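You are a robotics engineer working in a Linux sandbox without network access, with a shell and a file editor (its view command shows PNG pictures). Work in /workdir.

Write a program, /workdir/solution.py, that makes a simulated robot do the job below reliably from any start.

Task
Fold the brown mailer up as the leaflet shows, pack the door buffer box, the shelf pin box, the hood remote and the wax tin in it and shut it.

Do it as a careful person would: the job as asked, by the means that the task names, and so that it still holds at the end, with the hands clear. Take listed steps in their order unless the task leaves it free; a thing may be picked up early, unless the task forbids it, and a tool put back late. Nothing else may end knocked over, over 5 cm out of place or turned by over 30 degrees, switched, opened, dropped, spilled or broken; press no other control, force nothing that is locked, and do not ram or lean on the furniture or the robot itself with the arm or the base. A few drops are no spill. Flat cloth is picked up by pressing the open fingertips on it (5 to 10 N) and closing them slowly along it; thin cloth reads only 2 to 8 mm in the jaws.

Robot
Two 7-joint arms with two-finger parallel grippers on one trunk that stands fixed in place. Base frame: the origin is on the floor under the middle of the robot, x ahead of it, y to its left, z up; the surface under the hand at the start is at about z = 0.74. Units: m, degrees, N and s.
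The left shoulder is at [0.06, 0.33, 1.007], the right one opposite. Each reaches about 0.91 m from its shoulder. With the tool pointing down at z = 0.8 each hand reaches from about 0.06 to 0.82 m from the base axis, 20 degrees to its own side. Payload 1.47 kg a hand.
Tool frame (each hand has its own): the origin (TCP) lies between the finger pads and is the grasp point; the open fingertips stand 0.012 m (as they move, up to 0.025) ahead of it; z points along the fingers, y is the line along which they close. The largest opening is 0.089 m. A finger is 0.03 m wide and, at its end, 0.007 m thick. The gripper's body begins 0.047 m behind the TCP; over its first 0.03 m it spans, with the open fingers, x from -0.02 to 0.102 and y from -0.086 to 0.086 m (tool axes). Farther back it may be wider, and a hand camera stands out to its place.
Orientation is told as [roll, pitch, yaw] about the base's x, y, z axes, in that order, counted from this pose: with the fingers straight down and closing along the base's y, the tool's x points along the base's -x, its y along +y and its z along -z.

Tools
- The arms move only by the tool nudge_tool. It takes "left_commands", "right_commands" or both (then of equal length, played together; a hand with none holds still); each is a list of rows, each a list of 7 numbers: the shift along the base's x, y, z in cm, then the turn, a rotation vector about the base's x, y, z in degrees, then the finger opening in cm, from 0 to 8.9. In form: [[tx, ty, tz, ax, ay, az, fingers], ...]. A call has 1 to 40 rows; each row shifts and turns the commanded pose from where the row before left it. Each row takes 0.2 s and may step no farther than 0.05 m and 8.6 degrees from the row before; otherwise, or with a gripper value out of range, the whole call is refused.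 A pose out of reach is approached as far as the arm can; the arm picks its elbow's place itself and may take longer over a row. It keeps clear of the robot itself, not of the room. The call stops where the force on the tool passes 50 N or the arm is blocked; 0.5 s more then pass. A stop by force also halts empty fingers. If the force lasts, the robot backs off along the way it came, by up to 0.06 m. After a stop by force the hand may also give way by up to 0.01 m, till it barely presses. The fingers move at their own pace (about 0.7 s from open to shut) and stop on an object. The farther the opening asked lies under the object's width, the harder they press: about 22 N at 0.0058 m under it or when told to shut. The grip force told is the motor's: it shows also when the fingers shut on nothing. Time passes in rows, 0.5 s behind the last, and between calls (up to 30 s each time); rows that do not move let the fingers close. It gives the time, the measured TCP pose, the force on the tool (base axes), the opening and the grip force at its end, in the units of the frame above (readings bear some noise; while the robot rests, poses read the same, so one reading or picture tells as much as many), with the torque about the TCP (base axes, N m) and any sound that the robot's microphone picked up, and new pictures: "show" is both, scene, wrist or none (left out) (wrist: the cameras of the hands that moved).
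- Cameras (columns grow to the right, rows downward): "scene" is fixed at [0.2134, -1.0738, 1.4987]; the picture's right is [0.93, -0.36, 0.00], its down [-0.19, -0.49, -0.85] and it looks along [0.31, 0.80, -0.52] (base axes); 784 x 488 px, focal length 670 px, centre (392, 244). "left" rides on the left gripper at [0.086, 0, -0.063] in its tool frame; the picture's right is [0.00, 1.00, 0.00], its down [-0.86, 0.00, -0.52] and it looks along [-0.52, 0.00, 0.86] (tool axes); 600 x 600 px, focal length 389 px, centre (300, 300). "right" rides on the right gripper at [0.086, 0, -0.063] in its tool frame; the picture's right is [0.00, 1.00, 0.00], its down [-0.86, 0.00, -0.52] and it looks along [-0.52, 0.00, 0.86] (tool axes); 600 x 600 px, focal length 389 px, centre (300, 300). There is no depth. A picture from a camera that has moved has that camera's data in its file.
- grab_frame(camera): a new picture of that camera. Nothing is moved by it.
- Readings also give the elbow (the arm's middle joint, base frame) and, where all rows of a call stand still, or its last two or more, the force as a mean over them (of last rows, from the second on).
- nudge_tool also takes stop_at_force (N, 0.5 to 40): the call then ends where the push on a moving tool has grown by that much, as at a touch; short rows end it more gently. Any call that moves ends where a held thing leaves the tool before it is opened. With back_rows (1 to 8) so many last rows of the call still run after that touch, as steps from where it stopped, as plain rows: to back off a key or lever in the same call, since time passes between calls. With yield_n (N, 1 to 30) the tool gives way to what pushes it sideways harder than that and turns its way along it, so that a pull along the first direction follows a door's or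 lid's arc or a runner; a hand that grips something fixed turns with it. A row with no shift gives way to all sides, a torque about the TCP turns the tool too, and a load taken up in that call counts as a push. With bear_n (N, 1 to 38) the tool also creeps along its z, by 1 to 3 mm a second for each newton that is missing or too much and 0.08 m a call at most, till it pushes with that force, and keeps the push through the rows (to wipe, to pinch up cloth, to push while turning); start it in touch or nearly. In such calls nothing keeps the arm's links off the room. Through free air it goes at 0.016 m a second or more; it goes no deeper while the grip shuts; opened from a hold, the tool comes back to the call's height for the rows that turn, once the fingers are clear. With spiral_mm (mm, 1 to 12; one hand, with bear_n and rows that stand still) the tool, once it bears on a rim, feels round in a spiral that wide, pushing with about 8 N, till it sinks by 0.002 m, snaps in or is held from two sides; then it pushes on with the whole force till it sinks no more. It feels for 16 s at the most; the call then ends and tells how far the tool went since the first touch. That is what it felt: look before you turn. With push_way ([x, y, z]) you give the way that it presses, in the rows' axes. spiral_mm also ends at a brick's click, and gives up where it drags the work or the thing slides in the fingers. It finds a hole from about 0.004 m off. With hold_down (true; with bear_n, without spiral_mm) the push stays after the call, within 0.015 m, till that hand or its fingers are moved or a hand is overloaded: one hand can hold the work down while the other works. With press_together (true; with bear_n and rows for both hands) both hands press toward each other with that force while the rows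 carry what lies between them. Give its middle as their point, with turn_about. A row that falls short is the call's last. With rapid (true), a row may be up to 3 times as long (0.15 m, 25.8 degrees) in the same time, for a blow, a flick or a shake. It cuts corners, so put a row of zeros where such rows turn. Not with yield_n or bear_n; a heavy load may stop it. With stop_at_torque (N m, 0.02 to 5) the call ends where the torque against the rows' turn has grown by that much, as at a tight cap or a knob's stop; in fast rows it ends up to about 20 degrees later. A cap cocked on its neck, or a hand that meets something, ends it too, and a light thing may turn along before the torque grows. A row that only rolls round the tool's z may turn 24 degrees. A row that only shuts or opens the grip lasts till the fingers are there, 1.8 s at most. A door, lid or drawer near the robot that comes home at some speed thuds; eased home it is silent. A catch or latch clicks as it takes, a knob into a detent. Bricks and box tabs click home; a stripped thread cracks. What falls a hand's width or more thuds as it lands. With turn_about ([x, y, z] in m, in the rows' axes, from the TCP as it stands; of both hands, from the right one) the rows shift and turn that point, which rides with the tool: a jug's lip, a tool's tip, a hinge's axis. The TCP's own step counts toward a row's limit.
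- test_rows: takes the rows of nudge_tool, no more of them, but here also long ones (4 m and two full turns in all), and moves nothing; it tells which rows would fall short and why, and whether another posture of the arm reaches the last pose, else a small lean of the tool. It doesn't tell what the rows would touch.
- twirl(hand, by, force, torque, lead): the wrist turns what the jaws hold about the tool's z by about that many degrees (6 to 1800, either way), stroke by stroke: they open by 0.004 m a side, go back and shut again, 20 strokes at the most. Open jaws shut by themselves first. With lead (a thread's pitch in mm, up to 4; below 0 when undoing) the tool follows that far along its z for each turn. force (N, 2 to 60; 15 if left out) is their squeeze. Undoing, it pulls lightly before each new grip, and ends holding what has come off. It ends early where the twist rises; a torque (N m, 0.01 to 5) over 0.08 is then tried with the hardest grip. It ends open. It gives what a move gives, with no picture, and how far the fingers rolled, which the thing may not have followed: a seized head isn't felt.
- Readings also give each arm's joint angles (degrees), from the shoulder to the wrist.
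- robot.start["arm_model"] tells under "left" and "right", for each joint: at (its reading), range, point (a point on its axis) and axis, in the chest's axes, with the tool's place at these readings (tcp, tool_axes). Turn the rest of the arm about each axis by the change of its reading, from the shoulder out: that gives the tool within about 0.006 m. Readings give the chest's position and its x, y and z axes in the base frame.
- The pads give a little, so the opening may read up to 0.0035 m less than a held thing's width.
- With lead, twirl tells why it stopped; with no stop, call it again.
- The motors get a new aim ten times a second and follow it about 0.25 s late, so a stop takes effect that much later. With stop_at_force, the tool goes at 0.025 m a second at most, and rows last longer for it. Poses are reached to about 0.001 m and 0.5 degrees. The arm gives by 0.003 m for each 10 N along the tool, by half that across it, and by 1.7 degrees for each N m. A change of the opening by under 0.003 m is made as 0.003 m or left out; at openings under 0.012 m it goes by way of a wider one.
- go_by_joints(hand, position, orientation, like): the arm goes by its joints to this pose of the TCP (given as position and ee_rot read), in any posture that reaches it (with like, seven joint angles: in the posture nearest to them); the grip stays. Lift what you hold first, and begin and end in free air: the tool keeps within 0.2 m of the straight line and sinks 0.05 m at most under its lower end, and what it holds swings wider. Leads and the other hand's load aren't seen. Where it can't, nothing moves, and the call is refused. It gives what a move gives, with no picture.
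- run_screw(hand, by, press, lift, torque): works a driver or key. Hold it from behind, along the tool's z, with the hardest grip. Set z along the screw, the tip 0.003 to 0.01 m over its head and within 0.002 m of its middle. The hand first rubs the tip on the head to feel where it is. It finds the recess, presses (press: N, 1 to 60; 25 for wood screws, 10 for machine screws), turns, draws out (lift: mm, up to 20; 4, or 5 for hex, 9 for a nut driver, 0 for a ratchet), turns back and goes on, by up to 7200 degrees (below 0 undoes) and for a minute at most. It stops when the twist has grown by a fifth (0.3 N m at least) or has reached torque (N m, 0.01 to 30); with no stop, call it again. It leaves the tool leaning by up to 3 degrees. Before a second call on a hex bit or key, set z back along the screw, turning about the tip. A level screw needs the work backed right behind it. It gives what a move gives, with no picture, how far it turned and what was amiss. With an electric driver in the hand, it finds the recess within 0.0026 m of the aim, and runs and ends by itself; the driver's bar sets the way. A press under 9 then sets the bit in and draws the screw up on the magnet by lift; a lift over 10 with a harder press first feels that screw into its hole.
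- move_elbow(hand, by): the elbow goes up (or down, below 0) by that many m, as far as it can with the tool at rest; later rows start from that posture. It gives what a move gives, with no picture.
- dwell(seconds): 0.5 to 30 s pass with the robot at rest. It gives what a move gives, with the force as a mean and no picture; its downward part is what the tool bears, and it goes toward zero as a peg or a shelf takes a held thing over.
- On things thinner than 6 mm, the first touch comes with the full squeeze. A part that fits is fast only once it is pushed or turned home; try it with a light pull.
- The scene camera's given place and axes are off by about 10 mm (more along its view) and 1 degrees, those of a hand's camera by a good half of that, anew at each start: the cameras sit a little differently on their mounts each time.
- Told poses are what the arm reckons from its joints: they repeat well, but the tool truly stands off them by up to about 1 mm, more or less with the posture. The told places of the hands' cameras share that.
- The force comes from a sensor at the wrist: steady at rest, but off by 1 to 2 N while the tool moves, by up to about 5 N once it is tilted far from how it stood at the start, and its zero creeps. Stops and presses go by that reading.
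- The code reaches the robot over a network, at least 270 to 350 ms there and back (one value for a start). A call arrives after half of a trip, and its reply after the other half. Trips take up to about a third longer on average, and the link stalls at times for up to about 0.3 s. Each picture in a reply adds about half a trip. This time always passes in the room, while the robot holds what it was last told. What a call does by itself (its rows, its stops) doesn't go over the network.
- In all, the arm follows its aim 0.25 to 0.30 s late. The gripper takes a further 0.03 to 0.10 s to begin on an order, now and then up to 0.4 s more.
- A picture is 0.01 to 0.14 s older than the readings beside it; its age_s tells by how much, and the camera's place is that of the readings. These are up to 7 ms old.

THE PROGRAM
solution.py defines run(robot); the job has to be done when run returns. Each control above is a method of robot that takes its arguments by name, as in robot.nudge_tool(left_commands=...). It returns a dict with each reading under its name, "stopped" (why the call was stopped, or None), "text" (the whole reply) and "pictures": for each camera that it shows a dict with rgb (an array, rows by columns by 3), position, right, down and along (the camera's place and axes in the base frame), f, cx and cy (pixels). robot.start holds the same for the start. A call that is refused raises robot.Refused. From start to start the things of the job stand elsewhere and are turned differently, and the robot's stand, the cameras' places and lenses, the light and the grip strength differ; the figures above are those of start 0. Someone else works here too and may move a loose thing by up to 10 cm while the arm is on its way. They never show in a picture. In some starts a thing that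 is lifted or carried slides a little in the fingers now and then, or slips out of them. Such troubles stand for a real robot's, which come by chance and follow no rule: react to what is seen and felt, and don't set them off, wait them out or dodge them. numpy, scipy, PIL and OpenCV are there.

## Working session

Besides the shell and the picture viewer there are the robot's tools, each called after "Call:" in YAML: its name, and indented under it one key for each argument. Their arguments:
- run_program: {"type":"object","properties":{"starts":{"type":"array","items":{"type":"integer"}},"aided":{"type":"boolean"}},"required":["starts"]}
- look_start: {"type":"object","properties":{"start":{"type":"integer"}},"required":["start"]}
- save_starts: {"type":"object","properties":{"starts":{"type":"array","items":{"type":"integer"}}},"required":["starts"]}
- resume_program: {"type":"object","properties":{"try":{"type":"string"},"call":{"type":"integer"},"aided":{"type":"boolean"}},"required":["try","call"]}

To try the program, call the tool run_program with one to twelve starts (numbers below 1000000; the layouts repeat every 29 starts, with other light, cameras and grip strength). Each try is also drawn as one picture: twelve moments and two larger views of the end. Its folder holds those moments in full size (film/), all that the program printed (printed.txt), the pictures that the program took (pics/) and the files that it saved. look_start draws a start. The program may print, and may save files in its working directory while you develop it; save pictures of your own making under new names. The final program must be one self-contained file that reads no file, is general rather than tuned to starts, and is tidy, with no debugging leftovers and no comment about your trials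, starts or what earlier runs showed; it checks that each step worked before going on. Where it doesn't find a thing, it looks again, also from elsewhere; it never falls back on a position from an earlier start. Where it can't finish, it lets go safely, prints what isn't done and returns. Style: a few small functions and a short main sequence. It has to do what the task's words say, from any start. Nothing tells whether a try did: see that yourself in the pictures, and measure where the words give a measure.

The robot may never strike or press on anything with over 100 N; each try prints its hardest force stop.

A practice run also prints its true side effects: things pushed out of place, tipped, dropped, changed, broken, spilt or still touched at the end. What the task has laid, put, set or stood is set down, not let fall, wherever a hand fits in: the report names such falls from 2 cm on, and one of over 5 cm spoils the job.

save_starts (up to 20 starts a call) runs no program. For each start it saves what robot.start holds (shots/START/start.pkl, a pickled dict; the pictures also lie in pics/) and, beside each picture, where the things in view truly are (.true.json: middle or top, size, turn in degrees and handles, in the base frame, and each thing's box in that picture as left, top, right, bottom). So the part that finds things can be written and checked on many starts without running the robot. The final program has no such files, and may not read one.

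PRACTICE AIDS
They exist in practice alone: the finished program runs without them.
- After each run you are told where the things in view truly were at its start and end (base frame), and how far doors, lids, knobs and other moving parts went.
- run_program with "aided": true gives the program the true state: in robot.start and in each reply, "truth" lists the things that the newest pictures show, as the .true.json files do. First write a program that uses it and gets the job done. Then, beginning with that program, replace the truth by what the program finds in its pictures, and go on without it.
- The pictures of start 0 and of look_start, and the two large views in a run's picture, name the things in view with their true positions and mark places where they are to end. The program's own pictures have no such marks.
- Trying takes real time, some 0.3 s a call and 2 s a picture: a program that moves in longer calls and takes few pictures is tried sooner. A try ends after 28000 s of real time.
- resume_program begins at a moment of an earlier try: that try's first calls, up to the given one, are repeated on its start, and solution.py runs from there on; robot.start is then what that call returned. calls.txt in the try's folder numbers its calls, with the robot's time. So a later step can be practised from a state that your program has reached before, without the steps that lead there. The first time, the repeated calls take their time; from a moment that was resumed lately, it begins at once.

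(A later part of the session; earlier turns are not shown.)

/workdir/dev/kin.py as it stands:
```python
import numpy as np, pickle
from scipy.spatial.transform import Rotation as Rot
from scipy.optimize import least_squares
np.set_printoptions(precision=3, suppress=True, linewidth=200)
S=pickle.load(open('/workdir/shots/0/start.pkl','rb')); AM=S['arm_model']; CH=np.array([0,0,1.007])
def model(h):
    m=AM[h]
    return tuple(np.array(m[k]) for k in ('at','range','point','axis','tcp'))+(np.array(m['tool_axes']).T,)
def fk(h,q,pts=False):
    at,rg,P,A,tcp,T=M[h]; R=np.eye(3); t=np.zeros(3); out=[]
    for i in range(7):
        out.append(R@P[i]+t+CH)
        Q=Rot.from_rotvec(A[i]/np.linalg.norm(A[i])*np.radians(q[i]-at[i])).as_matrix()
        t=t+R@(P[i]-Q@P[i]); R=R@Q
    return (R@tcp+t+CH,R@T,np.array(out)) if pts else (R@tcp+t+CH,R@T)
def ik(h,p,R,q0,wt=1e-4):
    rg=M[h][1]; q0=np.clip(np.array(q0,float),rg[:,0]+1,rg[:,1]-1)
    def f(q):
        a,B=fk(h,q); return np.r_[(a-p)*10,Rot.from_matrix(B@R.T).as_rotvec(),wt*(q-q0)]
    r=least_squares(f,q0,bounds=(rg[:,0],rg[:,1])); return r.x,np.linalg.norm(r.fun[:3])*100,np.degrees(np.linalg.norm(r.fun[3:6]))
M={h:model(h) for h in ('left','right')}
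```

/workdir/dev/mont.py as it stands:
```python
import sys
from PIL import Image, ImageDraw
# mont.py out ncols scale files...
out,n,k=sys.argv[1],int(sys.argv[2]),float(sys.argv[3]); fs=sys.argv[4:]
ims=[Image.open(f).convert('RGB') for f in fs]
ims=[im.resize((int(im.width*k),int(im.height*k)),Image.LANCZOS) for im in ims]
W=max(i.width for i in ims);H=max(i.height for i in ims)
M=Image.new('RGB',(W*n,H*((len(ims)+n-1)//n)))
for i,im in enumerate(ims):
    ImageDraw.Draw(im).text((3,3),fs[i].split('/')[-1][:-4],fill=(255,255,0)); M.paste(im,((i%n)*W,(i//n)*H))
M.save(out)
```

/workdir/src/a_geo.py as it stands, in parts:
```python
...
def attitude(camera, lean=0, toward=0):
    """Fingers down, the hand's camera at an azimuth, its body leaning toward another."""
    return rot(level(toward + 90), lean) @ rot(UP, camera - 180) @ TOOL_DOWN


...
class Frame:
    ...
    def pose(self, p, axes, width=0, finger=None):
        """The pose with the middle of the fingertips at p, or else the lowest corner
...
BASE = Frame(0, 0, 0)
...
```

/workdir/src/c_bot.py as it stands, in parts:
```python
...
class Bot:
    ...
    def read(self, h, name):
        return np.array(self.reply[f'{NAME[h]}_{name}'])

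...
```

Call:
run_program:
  starts: [29,62,126,192,23]
  aided: true

```text
start 29: the program ran to its end; ended at 112 s after 61 calls; force stops 0; side effects: none; picture: runs/050_start29/film.png
truly, at the start (base frame, m): brown mailer middle [0.529, -0.102, 0.741], turned -99.0 degrees; door buffer box middle [0.627, -0.422, 0.748], turned -73.0 degrees; brown mailer inside top [0.533, -0.103, 0.743], turned -99.0 degrees; shelf pin box middle [0.659, 0.282, 0.749], turned 52.0 degrees; hood remote middle [0.654, -0.322, 0.748], turned 106.0 degrees; wax tin middle [0.744, 0.078, 0.749], turned 146.0 degrees; brown mailer right wall top middle [0.502, -0.265, 0.741], turned to 0.0 degrees (shut 90.0, open 0.0); brown mailer right outer wall middle [0.507, -0.231, 0.741], turned to -0.0 degrees (shut 90.0, open 0.0); brown mailer right inner wall middle [0.496, -0.299, 0.741], turned to 0.0 degrees (shut 90.0, open 0.0); brown mailer right front ear middle [0.421, -0.207, 0.741], turned to -0.0 degrees (shut 90.0, open 0.0); brown mailer right back ear middle [0.597, -0.237, 0.741], turned to 0.0 degrees (shut 90.0, open 0.0); brown mailer front wall middle [0.44, -0.088, 0.741], turned to 0.0 degrees (shut 90.0, open 0.0); brown mailer back wall middle [0.618, -0.117, 0.741], turned to -0.0 degrees (shut 90.0, open 0.0); brown mailer right lid wing middle [0.688, -0.241, 0.741], turned to 0.0 degrees (shut 90.0, open 0.0); brown mailer left front ear middle [0.461, 0.032, 0.741], turned to -0.0 degrees (shut 90.0, open 0.0); brown mailer lid middle [0.706, -0.132, 0.741], turned to -0.0 degrees (shut 90.0, open 0.0)
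truly, at the end (base frame, m): brown mailer middle [0.49, -0.062, 0.742], turned -90.0 degrees; door buffer box middle [0.627, -0.422, 0.748], turned -73.0 degrees; brown mailer inside top [0.494, -0.062, 0.743], turned -90.0 degrees; shelf pin box middle [0.659, 0.282, 0.749], turned 52.0 degrees; hood remote middle [0.654, -0.322, 0.748], turned 106.0 degrees; wax tin middle [0.683, 0.15, 0.749], turned 145.0 degrees; brown mailer left inner wall middle [0.49, 0.137, 0.742], turned to 0.0 degrees (shut 90.0, open 0.0); brown mailer right inner wall middle [0.49, -0.262, 0.742], turned to 0.0 degrees (shut 90.0, open 0.0); brown mailer left wall top middle [0.49, 0.102, 0.742], turned to 0.0 degrees (shut 90.0, open 0.0); brown mailer right wall top middle [0.49, -0.227, 0.742], turned to 0.0 degrees (shut 90.0, open 0.0); brown mailer right outer wall middle [0.49, -0.192, 0.742], turned to 0.0 degrees (shut 90.0, open 0.0); brown mailer left outer wall middle [0.49, 0.068, 0.742], turned to -0.0 degrees (shut 90.0, open 0.0); brown mailer right back ear middle [0.579, -0.184, 0.742], turned to 0.0 degrees (shut 90.0, open 0.0); brown mailer left back ear middle [0.579, 0.059, 0.742], turned to 0.0 degrees (shut 90.0, open 0.0); brown mailer right front ear middle [0.401, -0.184, 0.742], turned to 0.0 degrees (shut 90.0, open 0.0); brown mailer left front ear middle [0.401, 0.059, 0.742], turned to 0.0 degrees (shut 90.0, open 0.0)
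truly, parts that move: brown mailer right wall top turns from 90 (shut) to 0 (open) degrees: 0 at the start, 0 to 0 on the way, 0 at the end; brown mailer right outer wall turns from 90 (shut) to 0 (open) degrees: -0 at the start, -0 to -0 on the way, 0 at the end; brown mailer right inner wall turns from 90 (shut) to 0 (open) degrees: 0 at the start, 0 to 0 on the way, 0 at the end; brown mailer right front ear turns from 90 (shut) to 0 (open) degrees: -0 at the start, -0 to -0 on the way, 0 at the end; brown mailer right back ear turns from 90 (shut) to 0 (open) degrees: 0 at the start, 0 to 0 on the way, 0 at the end; brown mailer front wall turns from 90 (shut) to 0 (open) degrees: 0 at the start, 0 to 0 on the way, 0 at the end; brown mailer back wall turns from 90 (shut) to 0 (open) degrees: -0 at the start, -0 to -0 on the way, -0 at the end; brown mailer right lid wing turns from 90 (shut) to 0 (open) degrees: 0 at the start, 0 to 0 on the way, 0 at the end
#13 F(528.0,-101.7,-9.6) 0.00 err[-1.   0.3 -0.2] 
edge F(389.8,0.0,-0.1)
goal F(484.6,-60.2,-0.1)
#29 aside wax tin F(824.0,104.0,0.0) [683. 152.]
  SHORT 46 right [-2.9  1.5 -4.6] [0.1 0.3 0.1] [0.3 0.1 0.3] [ 55.  33. -37. 116.  30.  41.  84.]
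#50 F(495.8,-65.8,-1.7) 0.71 err[-0.2  0.2  0.1] 
  SHORT 57 right [-4.   1.9 -4.5] [-0.1  0.6  0.1] [ 0.  -0.4  0.8] [ 54.  32. -36. 117.  28.  40.  90.]
#61 F(489.6,-62.0,-0.1) 0.69 err[-0.4  0.  -0.1]

start 62: the program ran to its end; ended at 293 s after 146 calls; force stops 0; side effects: none; picture: runs/050_start62/film.png
truly, at the start (base frame, m): brown mailer middle [0.612, 0.052, 0.741], turned 57.0 degrees; door buffer box middle [0.513, -0.327, 0.748], turned -156.0 degrees; brown mailer inside top [0.609, 0.054, 0.743], turned 57.0 degrees; shelf pin box middle [0.518, 0.341, 0.749], turned -41.0 degrees; hood remote middle [0.676, -0.352, 0.748], turned 89.0 degrees; wax tin middle [0.8, 0.292, 0.749], turned 24.0 degrees; brown mailer lid middle [0.461, 0.149, 0.741], turned to -0.0 degrees (shut 90.0, open 0.0); brown mailer tuck flap middle [0.39, 0.195, 0.741], turned to -0.0 degrees (shut 90.0, open 0.0); brown mailer left lid wing middle [0.401, 0.057, 0.741], turned to 0.0 degrees (shut 90.0, open 0.0); brown mailer back wall middle [0.536, 0.101, 0.741], turned to -0.0 degrees (shut 90.0, open 0.0); brown mailer right lid wing middle [0.52, 0.242, 0.741], turned to 0.0 degrees (shut 90.0, open 0.0); brown mailer left back ear middle [0.472, -0.002, 0.741], turned to 0.0 degrees (shut 90.0, open 0.0); brown mailer left inner wall middle [0.505, -0.115, 0.741], turned to 0.0 degrees (shut 90.0, open 0.0); brown mailer right back ear middle [0.603, 0.202, 0.741], turned to 0.0 degrees (shut 90.0, open 0.0); brown mailer left wall top middle [0.523, -0.087, 0.741], turned to 0.0 degrees (shut 90.0, open 0.0); brown mailer left outer wall middle [0.542, -0.057, 0.741], turned to -0.0 degrees (shut 90.0, open 0.0)
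truly, at the end (base frame, m): brown mailer middle [0.501, 0.031, 0.741], turned -76.0 degrees; door buffer box middle [0.513, -0.327, 0.748], turned -156.0 degrees; brown mailer inside top [0.505, 0.032, 0.743], turned -76.0 degrees; shelf pin box middle [0.583, 0.359, 0.749], turned -40.0 degrees; hood remote middle [0.676, -0.352, 0.748], turned 89.0 degrees; wax tin middle [0.709, 0.329, 0.749], turned 24.0 degrees; brown mailer right inner wall middle [0.551, -0.162, 0.742], turned to 0.0 degrees (shut 90.0, open 0.0); brown mailer right wall top middle [0.542, -0.129, 0.742], turned to 0.0 degrees (shut 90.0, open 0.0); brown mailer left inner wall middle [0.452, 0.224, 0.742], turned to -0.0 degrees (shut 90.0, open 0.0); brown mailer right front ear middle [0.445, -0.109, 0.742], turned to 0.0 degrees (shut 90.0, open 0.0); brown mailer right outer wall middle [0.534, -0.095, 0.742], turned to 0.0 degrees (shut 90.0, open 0.0); brown mailer left wall top middle [0.46, 0.191, 0.742], turned to 0.0 degrees (shut 90.0, open 0.0); brown mailer left back ear middle [0.558, 0.171, 0.742], turned to 0.0 degrees (shut 90.0, open 0.0); brown mailer left outer wall middle [0.469, 0.157, 0.742], turned to 0.0 degrees (shut 90.0, open 0.0); brown mailer right back ear middle [0.618, -0.064, 0.742], turned to 0.1 degrees (shut 90.0, open 0.0); brown mailer left lid wing middle [0.648, 0.183, 0.742], turned to 0.1 degrees (shut 90.0, open 0.0)
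truly, parts that move: brown mailer lid turns from 90 (shut) to 0 (open) degrees: -0 at the start, -0 to -0 on the way, 0 at the end; brown mailer tuck flap turns from 90 (shut) to 0 (open) degrees: -0 at the start, -0 to -0 on the way, 0 at the end; brown mailer left lid wing turns from 90 (shut) to 0 (open) degrees: 0 at the start, 0 to 0.1 on the way, 0.1 at the end; brown mailer back wall turns from 90 (shut) to 0 (open) degrees: -0 at the start, -0 to -0 on the way, -0 at the end; brown mailer right lid wing turns from 90 (shut) to 0 (open) degrees: 0 at the start, 0 to 0.1 on the way, 0.1 at the end; brown mailer left back ear turns from 90 (shut) to 0 (open) degrees: 0 at the start, 0 to 0.1 on the way, 0 at the end; brown mailer left inner wall turns from 90 (shut) to 0 (open) degrees: 0 at the start, 0 to 0 on the way, -0 at the end; brown mailer right back ear turns from 90 (shut) to 0 (open) degrees: 0 at the start, 0 to 0.1 on the way, 0.1 at the end
her arm; short by 0.011 m and 0.0 degrees)
  >126 hardest press of base, trunk or arm so far: 57 N
  >126 stops so far: 4
  SHORT 126 left [ 0.5 -0.1 10.6] [ 0.2 -0.  -0.1] [ 0.3  0.2 -0.6] [ 88.  71. -82. 112.  75.  75.  87.]
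  >127 hardest press of base, trunk or arm so far: 57 N
  >127 stops so far: 4
  SHORT 127 left [ 0.5 -0.1 24.7] [ 0.2 -0.  -0.1] [ 0.4  0.  -0.6] [ 88.  71. -82. 112.  75.  75.  87.]
  >128 hardest press of base, trunk or arm so far: 57 N
  >128 stops so far: 4
  >129 hardest press of base, trunk or arm so far: 57 N
  >129 stops so far: 4
  >130 the left forearm leant on something, up to 54 N
  >130 hardest press of base, trunk or arm so far: 57 N
  >130 stops so far: 5
  >130 stopped in row 12 (left hand): the arm was blocked (forearm on the other arm); the commanded pose is now the measured one
  >131 hardest press of base, trunk or arm so far: 57 N
  >131 stops so far: 5
  >132 hardest press of base, trunk or arm so far: 57 N
  >132 stops so far: 5
  >133 hardest press of base, trunk or arm so far: 57 N
  >133 stops so far: 5
#135 F(511.5,16.1,27.8) 0.73 err[-2.5 -0.9  0.4] 
  >136 hardest press of base, trunk or arm so far: 57 N
  >136 stops so far: 5
  >137 hardest press of base, trunk or arm so far: 57 N
  >137 stops so far: 5
  >138 hardest press of base, trunk or arm so far: 57 N
  >138 stops so far: 5
  >139 hardest press of base, trunk or arm so far: 57 N
  >139 stops so far: 5
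  >140 hardest press of base, trunk or arm so far: 57 N
  >140 stops so far: 5
  >141 the left forearm leant on something, up to 50 N
  >141 hardest press of base, trunk or arm so far: 57 N
  >141 stops so far: 6
  >141 stopped in row 16 (right hand): the arm was blocked (forearm on the other arm); the commanded pose is now the measured one
  >142 the left forearm leant on something, up to 10 N
  >142 hardest press of base, trunk or arm so far: 57 N
  >142 stops so far: 6
  >143 the left forearm leant on something, up to 6 N
  >143 hardest press of base, trunk or arm so far: 57 N
  >143 stops so far: 6
  >144 hardest press of base, trunk or arm so far: 57 N
  >144 stops so far: 6
#146 F(500.3,29.7,14.6) 0.67 err[-0.7 -1.3  0.2] 
Traceback (most recent call last):
  File "solution.py", line 1033, in run
    until(lambda:in_place(scene),lambda:drag(bot,scene),'drag',9)
    ~~~~~^^^^^^^^^^^^^^^^^^^^^^^^^^^^^^^^^^^^^^^^^^^^^^^^^^^^^^^^
  File "solution.py", line 777, in until
    raise Failed(f'{what} did not work')
<run_path>.Failed: drag did not work

start 126: the program ran to its end; ended at 390 s after 197 calls; force stops 0; side effects: none; picture: runs/050_start126/film.png
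truly, at the start (base frame, m): brown mailer middle [0.609, -0.167, 0.741], turned -96.0 degrees; door buffer box middle [0.773, -0.427, 0.748], turned 162.0 degrees; brown mailer inside top [0.613, -0.167, 0.743], turned -96.0 degrees; shelf pin box middle [0.7, 0.092, 0.749], turned 55.0 degrees; hood remote middle [0.563, -0.466, 0.748], turned 114.0 degrees; wax tin middle [0.597, 0.163, 0.749], turned -174.0 degrees; brown mailer left front ear middle [0.533, -0.037, 0.741], turned to -0.0 degrees (shut 90.0, open 0.0); brown mailer left inner wall middle [0.629, 0.032, 0.741], turned to 0.0 degrees (shut 90.0, open 0.0); brown mailer left wall top middle [0.626, -0.003, 0.741], turned to 0.0 degrees (shut 90.0, open 0.0); brown mailer right front ear middle [0.508, -0.278, 0.741], turned to -0.0 degrees (shut 90.0, open 0.0); brown mailer left outer wall middle [0.622, -0.037, 0.741], turned to -0.0 degrees (shut 90.0, open 0.0); brown mailer right inner wall middle [0.589, -0.365, 0.741], turned to 0.0 degrees (shut 90.0, open 0.0); brown mailer right wall top middle [0.592, -0.331, 0.741], turned to 0.0 degrees (shut 90.0, open 0.0); brown mailer right outer wall middle [0.596, -0.296, 0.741], turned to -0.0 degrees (shut 90.0, open 0.0); brown mailer left back ear middle [0.71, -0.055, 0.741], turned to 0.0 degrees (shut 90.0, open 0.0); brown mailer front wall middle [0.519, -0.157, 0.741], turned to 0.0 degrees (shut 90.0, open 0.0)
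truly, at the end (base frame, m): brown mailer middle [0.613, -0.166, 0.742], turned -95.0 degrees; door buffer box middle [0.701, -0.422, 0.748], turned 162.0 degrees; brown mailer inside top [0.617, -0.166, 0.743], turned -95.0 degrees; shelf pin box middle [0.69, 0.174, 0.749], turned 54.0 degrees; hood remote middle [0.562, -0.49, 0.748], turned 114.0 degrees; wax tin middle [0.595, 0.264, 0.749], turned -174.0 degrees; brown mailer right inner wall middle [0.596, -0.364, 0.742], turned to -0.0 degrees (shut 90.0, open 0.0); brown mailer right wall top middle [0.599, -0.33, 0.742], turned to 0.0 degrees (shut 90.0, open 0.0); brown mailer right outer wall middle [0.602, -0.296, 0.741], turned to -0.0 degrees (shut 90.0, open 0.0); brown mailer left inner wall middle [0.63, 0.032, 0.742], turned to -0.0 degrees (shut 90.0, open 0.0); brown mailer right back ear middle [0.692, -0.294, 0.741], turned to -0.0 degrees (shut 90.0, open 0.0); brown mailer right front ear middle [0.514, -0.279, 0.742], turned to 0.0 degrees (shut 90.0, open 0.0); brown mailer left wall top middle [0.627, -0.002, 0.742], turned to 0.0 degrees (shut 90.0, open 0.0); brown mailer left outer wall middle [0.624, -0.037, 0.742], turned to 0.0 degrees (shut 90.0, open 0.0); brown mailer left front ear middle [0.535, -0.038, 0.742], turned to 0.0 degrees (shut 90.0, open 0.0); brown mailer right lid wing middle [0.783, -0.291, 0.742], turned to 0.0 degrees (shut 90.0, open 0.0)
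truly, parts that move: brown mailer left front ear turns from 90 (shut) to 0 (open) degrees: -0 at the start, -0 to -0 on the way, 0 at the end; brown mailer left inner wall turns from 90 (shut) to 0 (open) degrees: 0 at the start, 0 to 0 on the way, -0 at the end; brown mailer left wall top turns from 90 (shut) to 0 (open) degrees: 0 at the start, 0 to 0 on the way, 0 at the end; brown mailer right front ear turns from 90 (shut) to 0 (open) degrees: -0 at the start, -0 to -0 on the way, 0 at the end; brown mailer left outer wall turns from 90 (shut) to 0 (open) degrees: -0 at the start, -0 to -0 on the way, 0 at the end; brown mailer right inner wall turns from 90 (shut) to 0 (open) degrees: 0 at the start, 0 to 0 on the way, -0 at the end; brown mailer right wall top turns from 90 (shut) to 0 (open) degrees: 0 at the start, 0 to 0 on the way, 0 at the end; brown mailer right outer wall turns from 90 (shut) to 0 (open) degrees: -0 at the start, -0 to -0 on the way, -0 at the end
stretched; short by 0.018 m and 0.0 degrees)
  SHORT 182 left [  63.  -207.9 -137.7] [-0.4 -0.5 -2.9] [ 0.  -0.3 -0.1] [ 34.  72.  -1.  22.   1.  85. 121.]
  SHORT 182 right [  63.7  103.3 -120.2] [ 0.4 -0.1 -3.1] [-0.2 -0.3  0. ] [ 34.  37. -36.  89.  24.  62.  84.]
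#184 F(613.8,-167.2,-5.0) 0.52 err[ 0.8 -1.2 -0.1] 
  >185 left hand out of reach, approached as far as the arm can: row 1 (row 1: the arm is stretched; short by 0.015 m and 1.0 degrees)
  SHORT 185 left [-12.    8.7  64.4] [-0.4 -0.5  0.1] [ 0.1 -0.3 -0.2] [ 34.  72.  -1.  22.   1.  85. 121.]
  SHORT 185 right [ 0.8  0.1 82.2] [-0.1  0.1 -0.1] [-0.2 -0.2  0.1] [ 34.  38. -37.  88.  24.  62.  84.]
  >186 left hand out of reach, approached as far as the arm can: row 1 (row 1: the arm is stretched; short by 0.009 m and 0.0 degrees)
  SHORT 186 left [-11.1   8.1  62.1] [-0.4 -0.5  0.1] [ 0.2 -0.3  0. ] [ 34.  76.  -0.  18.   0.  86. 121.]
  >187 left hand out of reach, approached as far as the arm can: row 15 (row 15: the arm is stretched; short by 0.003 m and 0.0 degrees)
  SHORT 187 left [-7.1  3.8 37.4] [-0.2 -0.3  0. ] [ 0.1 -0.3  0.1] [ 34.  74.  -0.  24.   0.  81. 121.]
  >190 left hand out of reach, approached as far as the arm can: row 1 (row 1: the arm is stretched; short by 0.01 m and 0.0 degrees)
  >192 left hand out of reach, approached as far as the arm can: row 3 (row 3: the arm is stretched; short by 0.01 m and 0.0 degrees)
  SHORT 192 left [ -1.    0.6 -41.7] [-0.  -0.1  0. ] [ 0.3 -0.5 -0.5] [ 34.  73.  -0.  25.   0.  82. 121.]
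  SHORT 192 right [ -0.2  -0.2 -23.9] [0.  0.2 0.1] [ 0.2 -0.3  0.2] [ 32.  42. -33.  92.  27.  54.  82.]
  >193 left hand out of reach, approached as far as the arm can: row 2 (row 2: the arm is stretched; short by 0.008 m and 0.0 degrees)
  SHORT 193 left [ -1.6   1.6 -28.2] [-0.1 -0.2  0. ] [ 0.  -0.1 -0.3] [ 34.  73.  -0.  22.   0.  84. 121.]
  >194 left hand out of reach, approached as far as the arm can: row 1 (row 1: the arm is stretched; short by 0.005 m and 0.0 degrees)
  SHORT 194 left [ -2.4   1.8 -24.3] [-0.1 -0.2  0. ] [ 0.2 -0.2 -0.1] [ 34.  74.  -0.  19.   0.  86. 121.]
#197 F(613.1,-166.9,-4.9) 0.79 err[ 0.1 -0.9  0.1] 
Traceback (most recent call last):
  File "solution.py", line 1033, in run
    until(lambda:in_place(scene),lambda:drag(bot,scene),'drag',9)
    ~~~~~^^^^^^^^^^^^^^^^^^^^^^^^^^^^^^^^^^^^^^^^^^^^^^^^^^^^^^^^
  File "solution.py", line 777, in until
    raise Failed(f'{what} did not work')
<run_path>.Failed: drag did not work

start 192: the program ran to its end; ended at 192 s after 103 calls; force stops 0; side effects: none; picture: runs/050_start192/film.png
truly, at the start (base frame, m): brown mailer middle [0.571, -0.023, 0.741], turned -108.0 degrees; door buffer box middle [0.865, -0.226, 0.748], turned -99.0 degrees; brown mailer inside top [0.575, -0.024, 0.743], turned -108.0 degrees; shelf pin box middle [0.531, 0.276, 0.749], turned 168.0 degrees; hood remote middle [0.458, -0.359, 0.748], turned -60.0 degrees; wax tin middle [0.804, 0.167, 0.749], turned -153.0 degrees; brown mailer right inner wall middle [0.508, -0.212, 0.741], turned to 0.0 degrees (shut 90.0, open 0.0); brown mailer right front ear middle [0.448, -0.11, 0.741], turned to -0.0 degrees (shut 90.0, open 0.0); brown mailer right wall top middle [0.519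, -0.18, 0.741], turned to 0.0 degrees (shut 90.0, open 0.0); brown mailer right outer wall middle [0.53, -0.146, 0.741], turned to -0.0 degrees (shut 90.0, open 0.0); brown mailer left front ear middle [0.525, 0.12, 0.741], turned to -0.0 degrees (shut 90.0, open 0.0); brown mailer right back ear middle [0.617, -0.166, 0.741], turned to 0.0 degrees (shut 90.0, open 0.0); brown mailer front wall middle [0.485, 0.005, 0.741], turned to 0.0 degrees (shut 90.0, open 0.0); brown mailer left wall top middle [0.623, 0.133, 0.741], turned to 0.0 degrees (shut 90.0, open 0.0); brown mailer left outer wall middle [0.612, 0.1, 0.741], turned to -0.0 degrees (shut 90.0, open 0.0); brown mailer left inner wall middle [0.634, 0.166, 0.741], turned to 0.0 degrees (shut 90.0, open 0.0)
truly, at the end (base frame, m): brown mailer middle [0.492, -0.022, 0.741], turned -91.0 degrees; door buffer box middle [0.704, -0.285, 0.748], turned -99.0 degrees; brown mailer inside top [0.496, -0.022, 0.743], turned -91.0 degrees; shelf pin box middle [0.58, 0.28, 0.749], turned 168.0 degrees; hood remote middle [0.588, -0.358, 0.748], turned -61.0 degrees; wax tin middle [0.702, 0.243, 0.749], turned -153.0 degrees; brown mailer left inner wall middle [0.494, 0.177, 0.742], turned to 0.0 degrees (shut 90.0, open 0.0); brown mailer right inner wall middle [0.49, -0.221, 0.742], turned to 0.0 degrees (shut 90.0, open 0.0); brown mailer left wall top middle [0.494, 0.143, 0.742], turned to 0.0 degrees (shut 90.0, open 0.0); brown mailer right wall top middle [0.49, -0.187, 0.742], turned to 0.0 degrees (shut 90.0, open 0.0); brown mailer left outer wall middle [0.494, 0.108, 0.741], turned to -0.0 degrees (shut 90.0, open 0.0); brown mailer right outer wall middle [0.49, -0.152, 0.742], turned to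 0.0 degrees (shut 90.0, open 0.0); brown mailer right back ear middle [0.58, -0.144, 0.742], turned to 0.0 degrees (shut 90.0, open 0.0); brown mailer left back ear middle [0.583, 0.098, 0.742], turned to 0.0 degrees (shut 90.0, open 0.0); brown mailer left front ear middle [0.404, 0.1, 0.742], turned to 0.0 degrees (shut 90.0, open 0.0); brown mailer right front ear middle [0.401, -0.142, 0.742], turned to 0.0 degrees (shut 90.0, open 0.0)
truly, parts that move: brown mailer right inner wall turns from 90 (shut) to 0 (open) degrees: 0 at the start, 0 to 0 on the way, 0 at the end; brown mailer right front ear turns from 90 (shut) to 0 (open) degrees: -0 at the start, -0 to -0 on the way, 0 at the end; brown mailer right wall top turns from 90 (shut) to 0 (open) degrees: 0 at the start, 0 to 0 on the way, 0 at the end; brown mailer right outer wall turns from 90 (shut) to 0 (open) degrees: -0 at the start, -0 to -0 on the way, 0 at the end; brown mailer left front ear turns from 90 (shut) to 0 (open) degrees: -0 at the start, -0 to -0 on the way, 0 at the end; brown mailer right back ear turns from 90 (shut) to 0 (open) degrees: 0 at the start, 0 to 0 on the way, 0 at the end; brown mailer front wall turns from 90 (shut) to 0 (open) degrees: 0 at the start, 0 to 0 on the way, 0 at the end; brown mailer left wall top turns from 90 (shut) to 0 (open) degrees: 0 at the start, 0 to 0 on the way, 0 at the end
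#13 F(570.1,-22.4,-18.3) 0.00 err[-0.9  0.6  0.2] 
edge F(389.3,0.0,0.3)
goal F(484.4,-22.8,0.3)
#20 aside door buffer box F(866.0,-225.0,260.0) [ 704. -286.]
#37 aside hood remote F(457.0,-357.0,30.0) [ 587. -358.]
#54 aside shelf pin box F(529.0,277.0,168.0) [578. 281.]
#71 aside wax tin F(803.0,168.0,0.0) [701. 242.]
  SHORT 88 right [-3.9  0.9 -6.2] [-0.1  0.6  0.2] [-0.4 -0.5 -0.1] [ 62.  39. -43. 110.  37.  46.  80.]
#92 F(503.1,-20.3,-3.4) 0.69 err[-0.9 -0.3  0.1] 
#103 F(491.5,-21.7,-0.6) 0.66 err[-0.5  0.3 -0. ]

start 23: the program ran to its end; ended at 187 s after 101 calls; force stops 0; side effects: none; picture: runs/050_start23/film.png
truly, at the start (base frame, m): brown mailer middle [0.543, 0.103, 0.741], turned -79.0 degrees; door buffer box middle [0.524, -0.201, 0.748], turned -140.0 degrees; brown mailer inside top [0.547, 0.104, 0.743], turned -79.0 degrees; shelf pin box middle [0.624, 0.334, 0.749], turned 20.0 degrees; hood remote middle [0.763, -0.087, 0.748], turned -176.0 degrees; wax tin middle [0.784, 0.283, 0.749], turned -162.0 degrees; brown mailer left inner wall middle [0.506, 0.299, 0.741], turned to 0.0 degrees (shut 90.0, open 0.0); brown mailer right front ear middle [0.477, -0.033, 0.741], turned to -0.0 degrees (shut 90.0, open 0.0); brown mailer left wall top middle [0.513, 0.265, 0.741], turned to 0.0 degrees (shut 90.0, open 0.0); brown mailer left outer wall middle [0.519, 0.231, 0.741], turned to -0.0 degrees (shut 90.0, open 0.0); brown mailer left front ear middle [0.433, 0.206, 0.741], turned to -0.0 degrees (shut 90.0, open 0.0); brown mailer right wall top middle [0.573, -0.059, 0.741], turned to 0.0 degrees (shut 90.0, open 0.0); brown mailer right inner wall middle [0.579, -0.093, 0.741], turned to 0.0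 degrees (shut 90.0, open 0.0); brown mailer right outer wall middle [0.567, -0.025, 0.741], turned to -0.0 degrees (shut 90.0, open 0.0); brown mailer left back ear middle [0.608, 0.238, 0.741], turned to 0.0 degrees (shut 90.0, open 0.0); brown mailer front wall middle [0.454, 0.086, 0.741], turned to 0.0 degrees (shut 90.0, open 0.0)
truly, at the end (base frame, m): brown mailer middle [0.489, 0.053, 0.742], turned -90.0 degrees; door buffer box middle [0.588, -0.23, 0.748], turned -140.0 degrees; brown mailer inside top [0.493, 0.053, 0.743], turned -90.0 degrees; shelf pin box middle [0.624, 0.334, 0.749], turned 20.0 degrees; hood remote middle [0.694, -0.19, 0.748], turned -174.0 degrees; wax tin middle [0.704, 0.392, 0.749], turned -162.0 degrees; brown mailer right inner wall middle [0.49, -0.146, 0.742], turned to 0.0 degrees (shut 90.0, open 0.0); brown mailer left inner wall middle [0.489, 0.252, 0.742], turned to 0.0 degrees (shut 90.0, open 0.0); brown mailer right wall top middle [0.49, -0.112, 0.742], turned to 0.1 degrees (shut 90.0, open 0.0); brown mailer left wall top middle [0.489, 0.218, 0.742], turned to 0.0 degrees (shut 90.0, open 0.0); brown mailer left outer wall middle [0.489, 0.183, 0.742], turned to 0.0 degrees (shut 90.0, open 0.0); brown mailer right outer wall middle [0.489, -0.077, 0.741], turned to -0.0 degrees (shut 90.0, open 0.0); brown mailer left back ear middle [0.578, 0.174, 0.742], turned to 0.0 degrees (shut 90.0, open 0.0); brown mailer right back ear middle [0.579, -0.068, 0.742], turned to 0.0 degrees (shut 90.0, open 0.0); brown mailer right front ear middle [0.4, -0.069, 0.742], turned to 0.0 degrees (shut 90.0, open 0.0); brown mailer left front ear middle [0.4, 0.174, 0.742], turned to 0.0 degrees (shut 90.0, open 0.0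)
truly, parts that move: brown mailer left inner wall turns from 90 (shut) to 0 (open) degrees: 0 at the start, 0 to 0 on the way, 0 at the end; brown mailer right front ear turns from 90 (shut) to 0 (open) degrees: -0 at the start, -0 to -0 on the way, 0 at the end; brown mailer left wall top turns from 90 (shut) to 0 (open) degrees: 0 at the start, 0 to 0 on the way, 0 at the end; brown mailer left outer wall turns from 90 (shut) to 0 (open) degrees: -0 at the start, -0 to -0 on the way, 0 at the end; brown mailer left front ear turns from 90 (shut) to 0 (open) degrees: -0 at the start, -0 to -0 on the way, 0 at the end; brown mailer right wall top turns from 90 (shut) to 0 (open) degrees: 0 at the start, 0 to 0.1 on the way, 0.1 at the end; brown mailer right inner wall turns from 90 (shut) to 0 (open) degrees: 0 at the start, 0 to 0 on the way, 0 at the end; brown mailer right outer wall turns from 90 (shut) to 0 (open) degrees: -0 at the start, -0 to -0 on the way, -0 at the end
#13 F(541.8,102.6,10.6) 0.00 err[-1.2 -0.4  0. ] 
edge F(388.9,0.0,-0.1)
goal F(483.9,49.9,-0.1)
#20 aside door buffer box F(522.0,-202.0,220.0) [ 587. -232.]
#37 aside hood remote F(761.0,-86.0,272.0) [ 692. -187.]
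  >38 stopped in row 7 (right hand): the held thing left the tool; the commanded pose is now the measured one
#52 aside hood remote F(718.5,-151.3,276.0) [ 692. -190.]
#69 aside wax tin F(784.0,283.0,0.0) [704. 392.]
  SHORT 86 left [-3.1 -1.6 -5.3] [-0.1  0.5 -0.3] [-0.2  0.1  0. ] [ 59.  35. -40. 114.  34.  42.  83.]
  SHORT 86 right [-4.1 -2.4 -6.1] [-0.3  0.7 -0.2] [-0.3  0.1  0.5] [ 74.  45. -48. 106.  44.  50.  99.]
#90 F(499.3,58.2,0.7) 0.67 err[-0.7  0.2 -0.2] 
  SHORT 97 left [-3.3 -1.7 -5.6] [-0.1  0.5 -0.2] [-0.2  0.3 -0.1] [ 59.  34. -40. 116.  32.  41.  89.]
#101 F(488.9,53.0,0.1) 0.66 err[-0.1 -0.   0.1]
```

```bash
cd /workdir; grep -v "so far" runs/050_start62/printed.txt | head -40; ls runs/050_start62/film; python3 dev/mont.py dev/v.png 3 0.7 $(ls runs/050_start62/film/*scene* 2>/dev/null | sed -n '4,9p')
```

```text
  thing off wax tin F(795.0,291.0,0.0) [-5. -1. -0.] 6
#13 F(611.6,51.5,147.5) 0.00 err[-0.4 -0.5  0.3] 
edge F(388.9,0.0,0.5)
goal F(483.5,50.5,0.5)
#20 aside shelf pin box F(515.0,342.0,320.0) [581. 362.]
#37 aside wax tin F(798.0,291.0,0.0) [707. 329.]
  SHORT 54 right [-4.6  0.6 -6.1] [-0.3  0.8  0. ] [0.2 0.  0.4] [ 76.  38. -45. 112.  38.  45. 127.]
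#58 F(579.1,-3.4,112.6) 0.71 err[-0.9 -2.4 -0.4] 
  SHORT 65 right [-4.5  1.2 -5.5] [0.  0.7 0.1] [-0.1 -0.3  0.6] [ 80.  41. -50. 112.  44.  47. 123.]
#69 F(558.0,-8.8,90.1) 0.83 err[-1.  -1.8  0.1] 
  SHORT 76 right [-2.9  0.5 -5.7] [0.1 0.6 0.1] [0.1 0.1 0.6] [ 83.  44. -54. 112.  47.  49. 121.]
#80 F(538.9,-5.0,66.8) 0.80 err[-1.1 -2.  -0.2] 
  >86 the left forearm leant on something, up to 50 N
  >86 stopped in row 15 (right hand): the arm was blocked (forearm on the other arm); the commanded pose is now the measured one
  >87 the left forearm leant on something, up to 6 N
  >88 the left forearm leant on something, up to 4 N
#91 F(531.1,0.4,54.9) 0.80 err[-1.9 -1.6 -0.1] 
  >97 the left forearm leant on something, up to 58 N
  >97 stopped in row 13 (left hand): the arm was blocked (forearm on the other arm); the commanded pose is now the measured one
  >98 the left forearm leant on something, up to 12 N
#102 F(523.9,5.0,44.5) 0.77 err[-2.1 -1.  -0.1] 
  >108 the left forearm leant on something, up to 56 N
  >108 stopped in row 11 (left hand): the arm was blocked (forearm on the other arm); the commanded pose is now the measured one
  >109 the left forearm leant on something, up to 9 N
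  >110 the left forearm leant on something, up to 5 N
#113 F(519.9,7.7,38.8) 0.74 err[-2.1 -1.3  0. ] 
  >119 the left forearm leant on something, up to 56 N
  >119 stopped in row 9 (left hand): the arm was blocked (forearm on the other arm); the commanded pose is now the measured one
  >120 the left forearm leant on something, up to 9 N
#124 F(518.3,8.7,36.2) 0.73 err[-2.7 -1.3  0.3] 
  >126 left hand out of reach, approached as far as the arm can: row 1 (row 1: the arm would meet the other arm; short by 0.011 m and 0.0 degrees)
  SHORT 126 left [ 0.5 -0.1 10.6] [ 0.2 -0.  -0.1] [ 0.3  0.2 -0.6] [ 88.  71. -82. 112.  75.  75.  87.]
  SHORT 127 left [ 0.5 -0.1 24.7] [ 0.2 -0.  -0.1] [ 0.4  0.  -0.6] [ 88.  71. -82. 112.  75.  75.  87.]
  >130 the left forearm leant on something, up to 54 N
  >130 stopped in row 12 (left hand): the arm was blocked (forearm on the other arm); the commanded pose is now the measured one
#135 F(511.5,16.1,27.8) 0.73 err[-2.5 -0.9  0.4] 
  >141 the left forearm leant on something, up to 50 N
  >141 stopped in row 16 (right hand): the arm was blocked (forearm on the other arm); the commanded pose is now the measured one
  >142 the left forearm leant on something, up to 10 N
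  >143 the left forearm leant on something, up to 6 N
00_0s.png
01_18s.png
02_43s.png
03_62s.png
04_79s.png
05_100s.png
06_124s.png
07_149s.png
08_179s.png
09_213s.png
10_251s.png
11_293s.pngTraceback (most recent call last):
  File "/workdir/dev/mont.py", line 7, in <module>
    W=max(i.width for i in ims);H=max(i.height for i in ims)
ValueError: max() iterable argument is empty
```

```bash
cd /workdir; python3 dev/mont.py dev/v.png 3 0.8 $(ls runs/050_start62/film/* | sed -n '5,10p'); sed -n '60,70p' runs/050_start62/calls.txt | cut -c1-260
```

```text
60 112.9 s nudge_tool
61 115.2 s nudge_tool
62 116.3 s nudge_tool
63 118.5 s nudge_tool
64 124.4 s nudge_tool
65 126.4 s nudge_tool
66 128.5 s nudge_tool
67 131.8 s nudge_tool
68 132.2 s grab_frame
69 132.7 s grab_frame
70 136.5 s nudge_tool
```

View /workdir/dev/v.png

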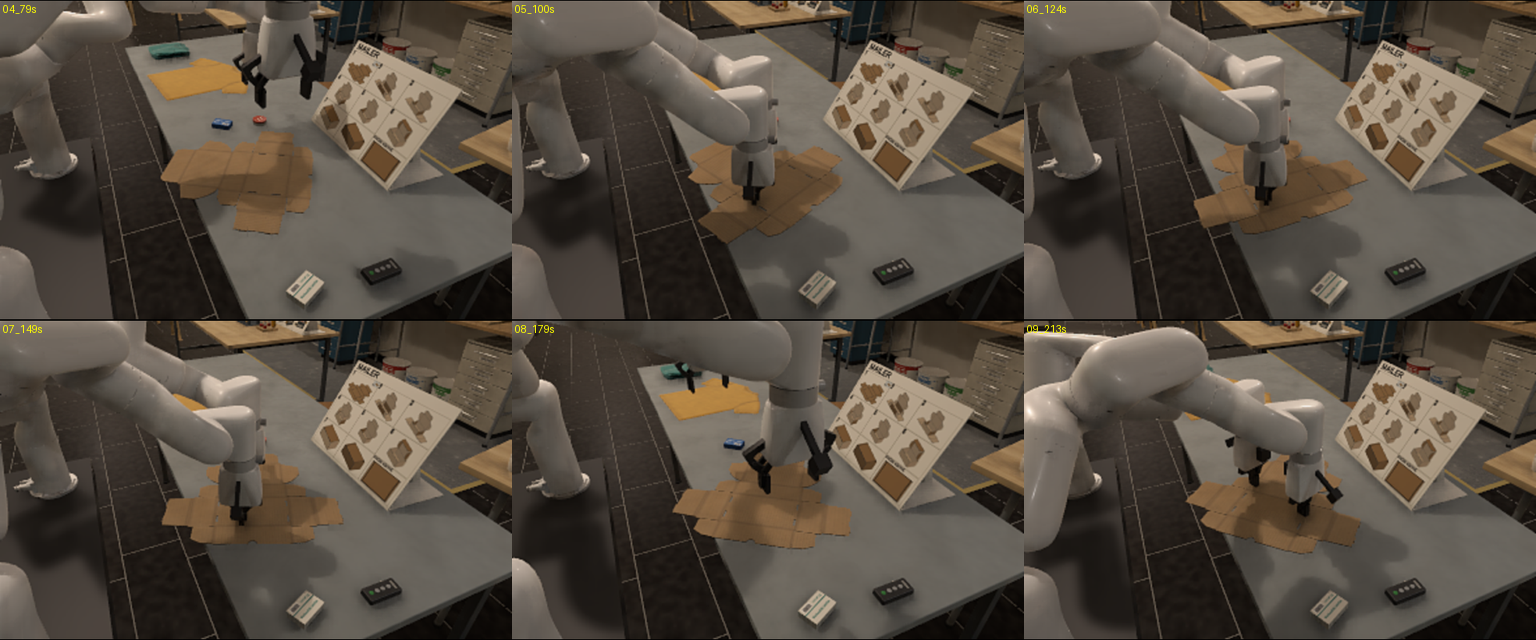

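```bash
cd /workdir; cat > dev/t.py <<'E'
exec(open('/workdir/dev/kin.py').read()); exec(open('/workdir/src/a_geo.py').read())
np.set_printoptions(precision=0,suppress=True)
for q in ([88,71,-82,112,75,75,87],[55,33,-37,116,30,41,84]):
    p,R,P=fk('left',q,True); print(q,p*1000,P[[1,3,4,5]]*1000)
for c in (90,):
  P,A,w=BASE.pose((515,255,238),attitude(c),89)
  for j3 in (-60,-40,-20,0,20):
    q,e,a=ik('left',P/1000,A,[10-j3,0,j3,100,0,80,100]); print(q,fk('left',q,True)[2][3]*1000)
E
python3 dev/t.py
```

```text
[88, 71, -82, 112, 75, 75, 87] [538. 130. 786.] [[  60.  330. 1007.]
 [ 122.   53. 1095.]
 [ 463.  102. 1032.]
 [ 463.  102. 1032.]]
[55, 33, -37, 116, 30, 41, 84] [547. 157. 767.] [[  60.  330. 1007.]
 [ 198.  189. 1230.]
 [ 472.  155. 1014.]
 [ 472.  155. 1014.]]
[ 70.  -5. -59. 116.  -4.  67. 103.] [ 103.  343. 1301.]
[ 50.  -3. -40. 116.  -2.  67. 101.] [ 101.  333. 1302.]
[ 30.  -3. -20. 116.  -1.  67. 100.] [ 100.  328. 1302.]
[ 10.  -2.  -0. 116.  -0.  67.  99.] [  99.  324. 1302.]
[-10.  -3.  19. 116.   1.  67.  99.] [  99.  319. 1302.]
```

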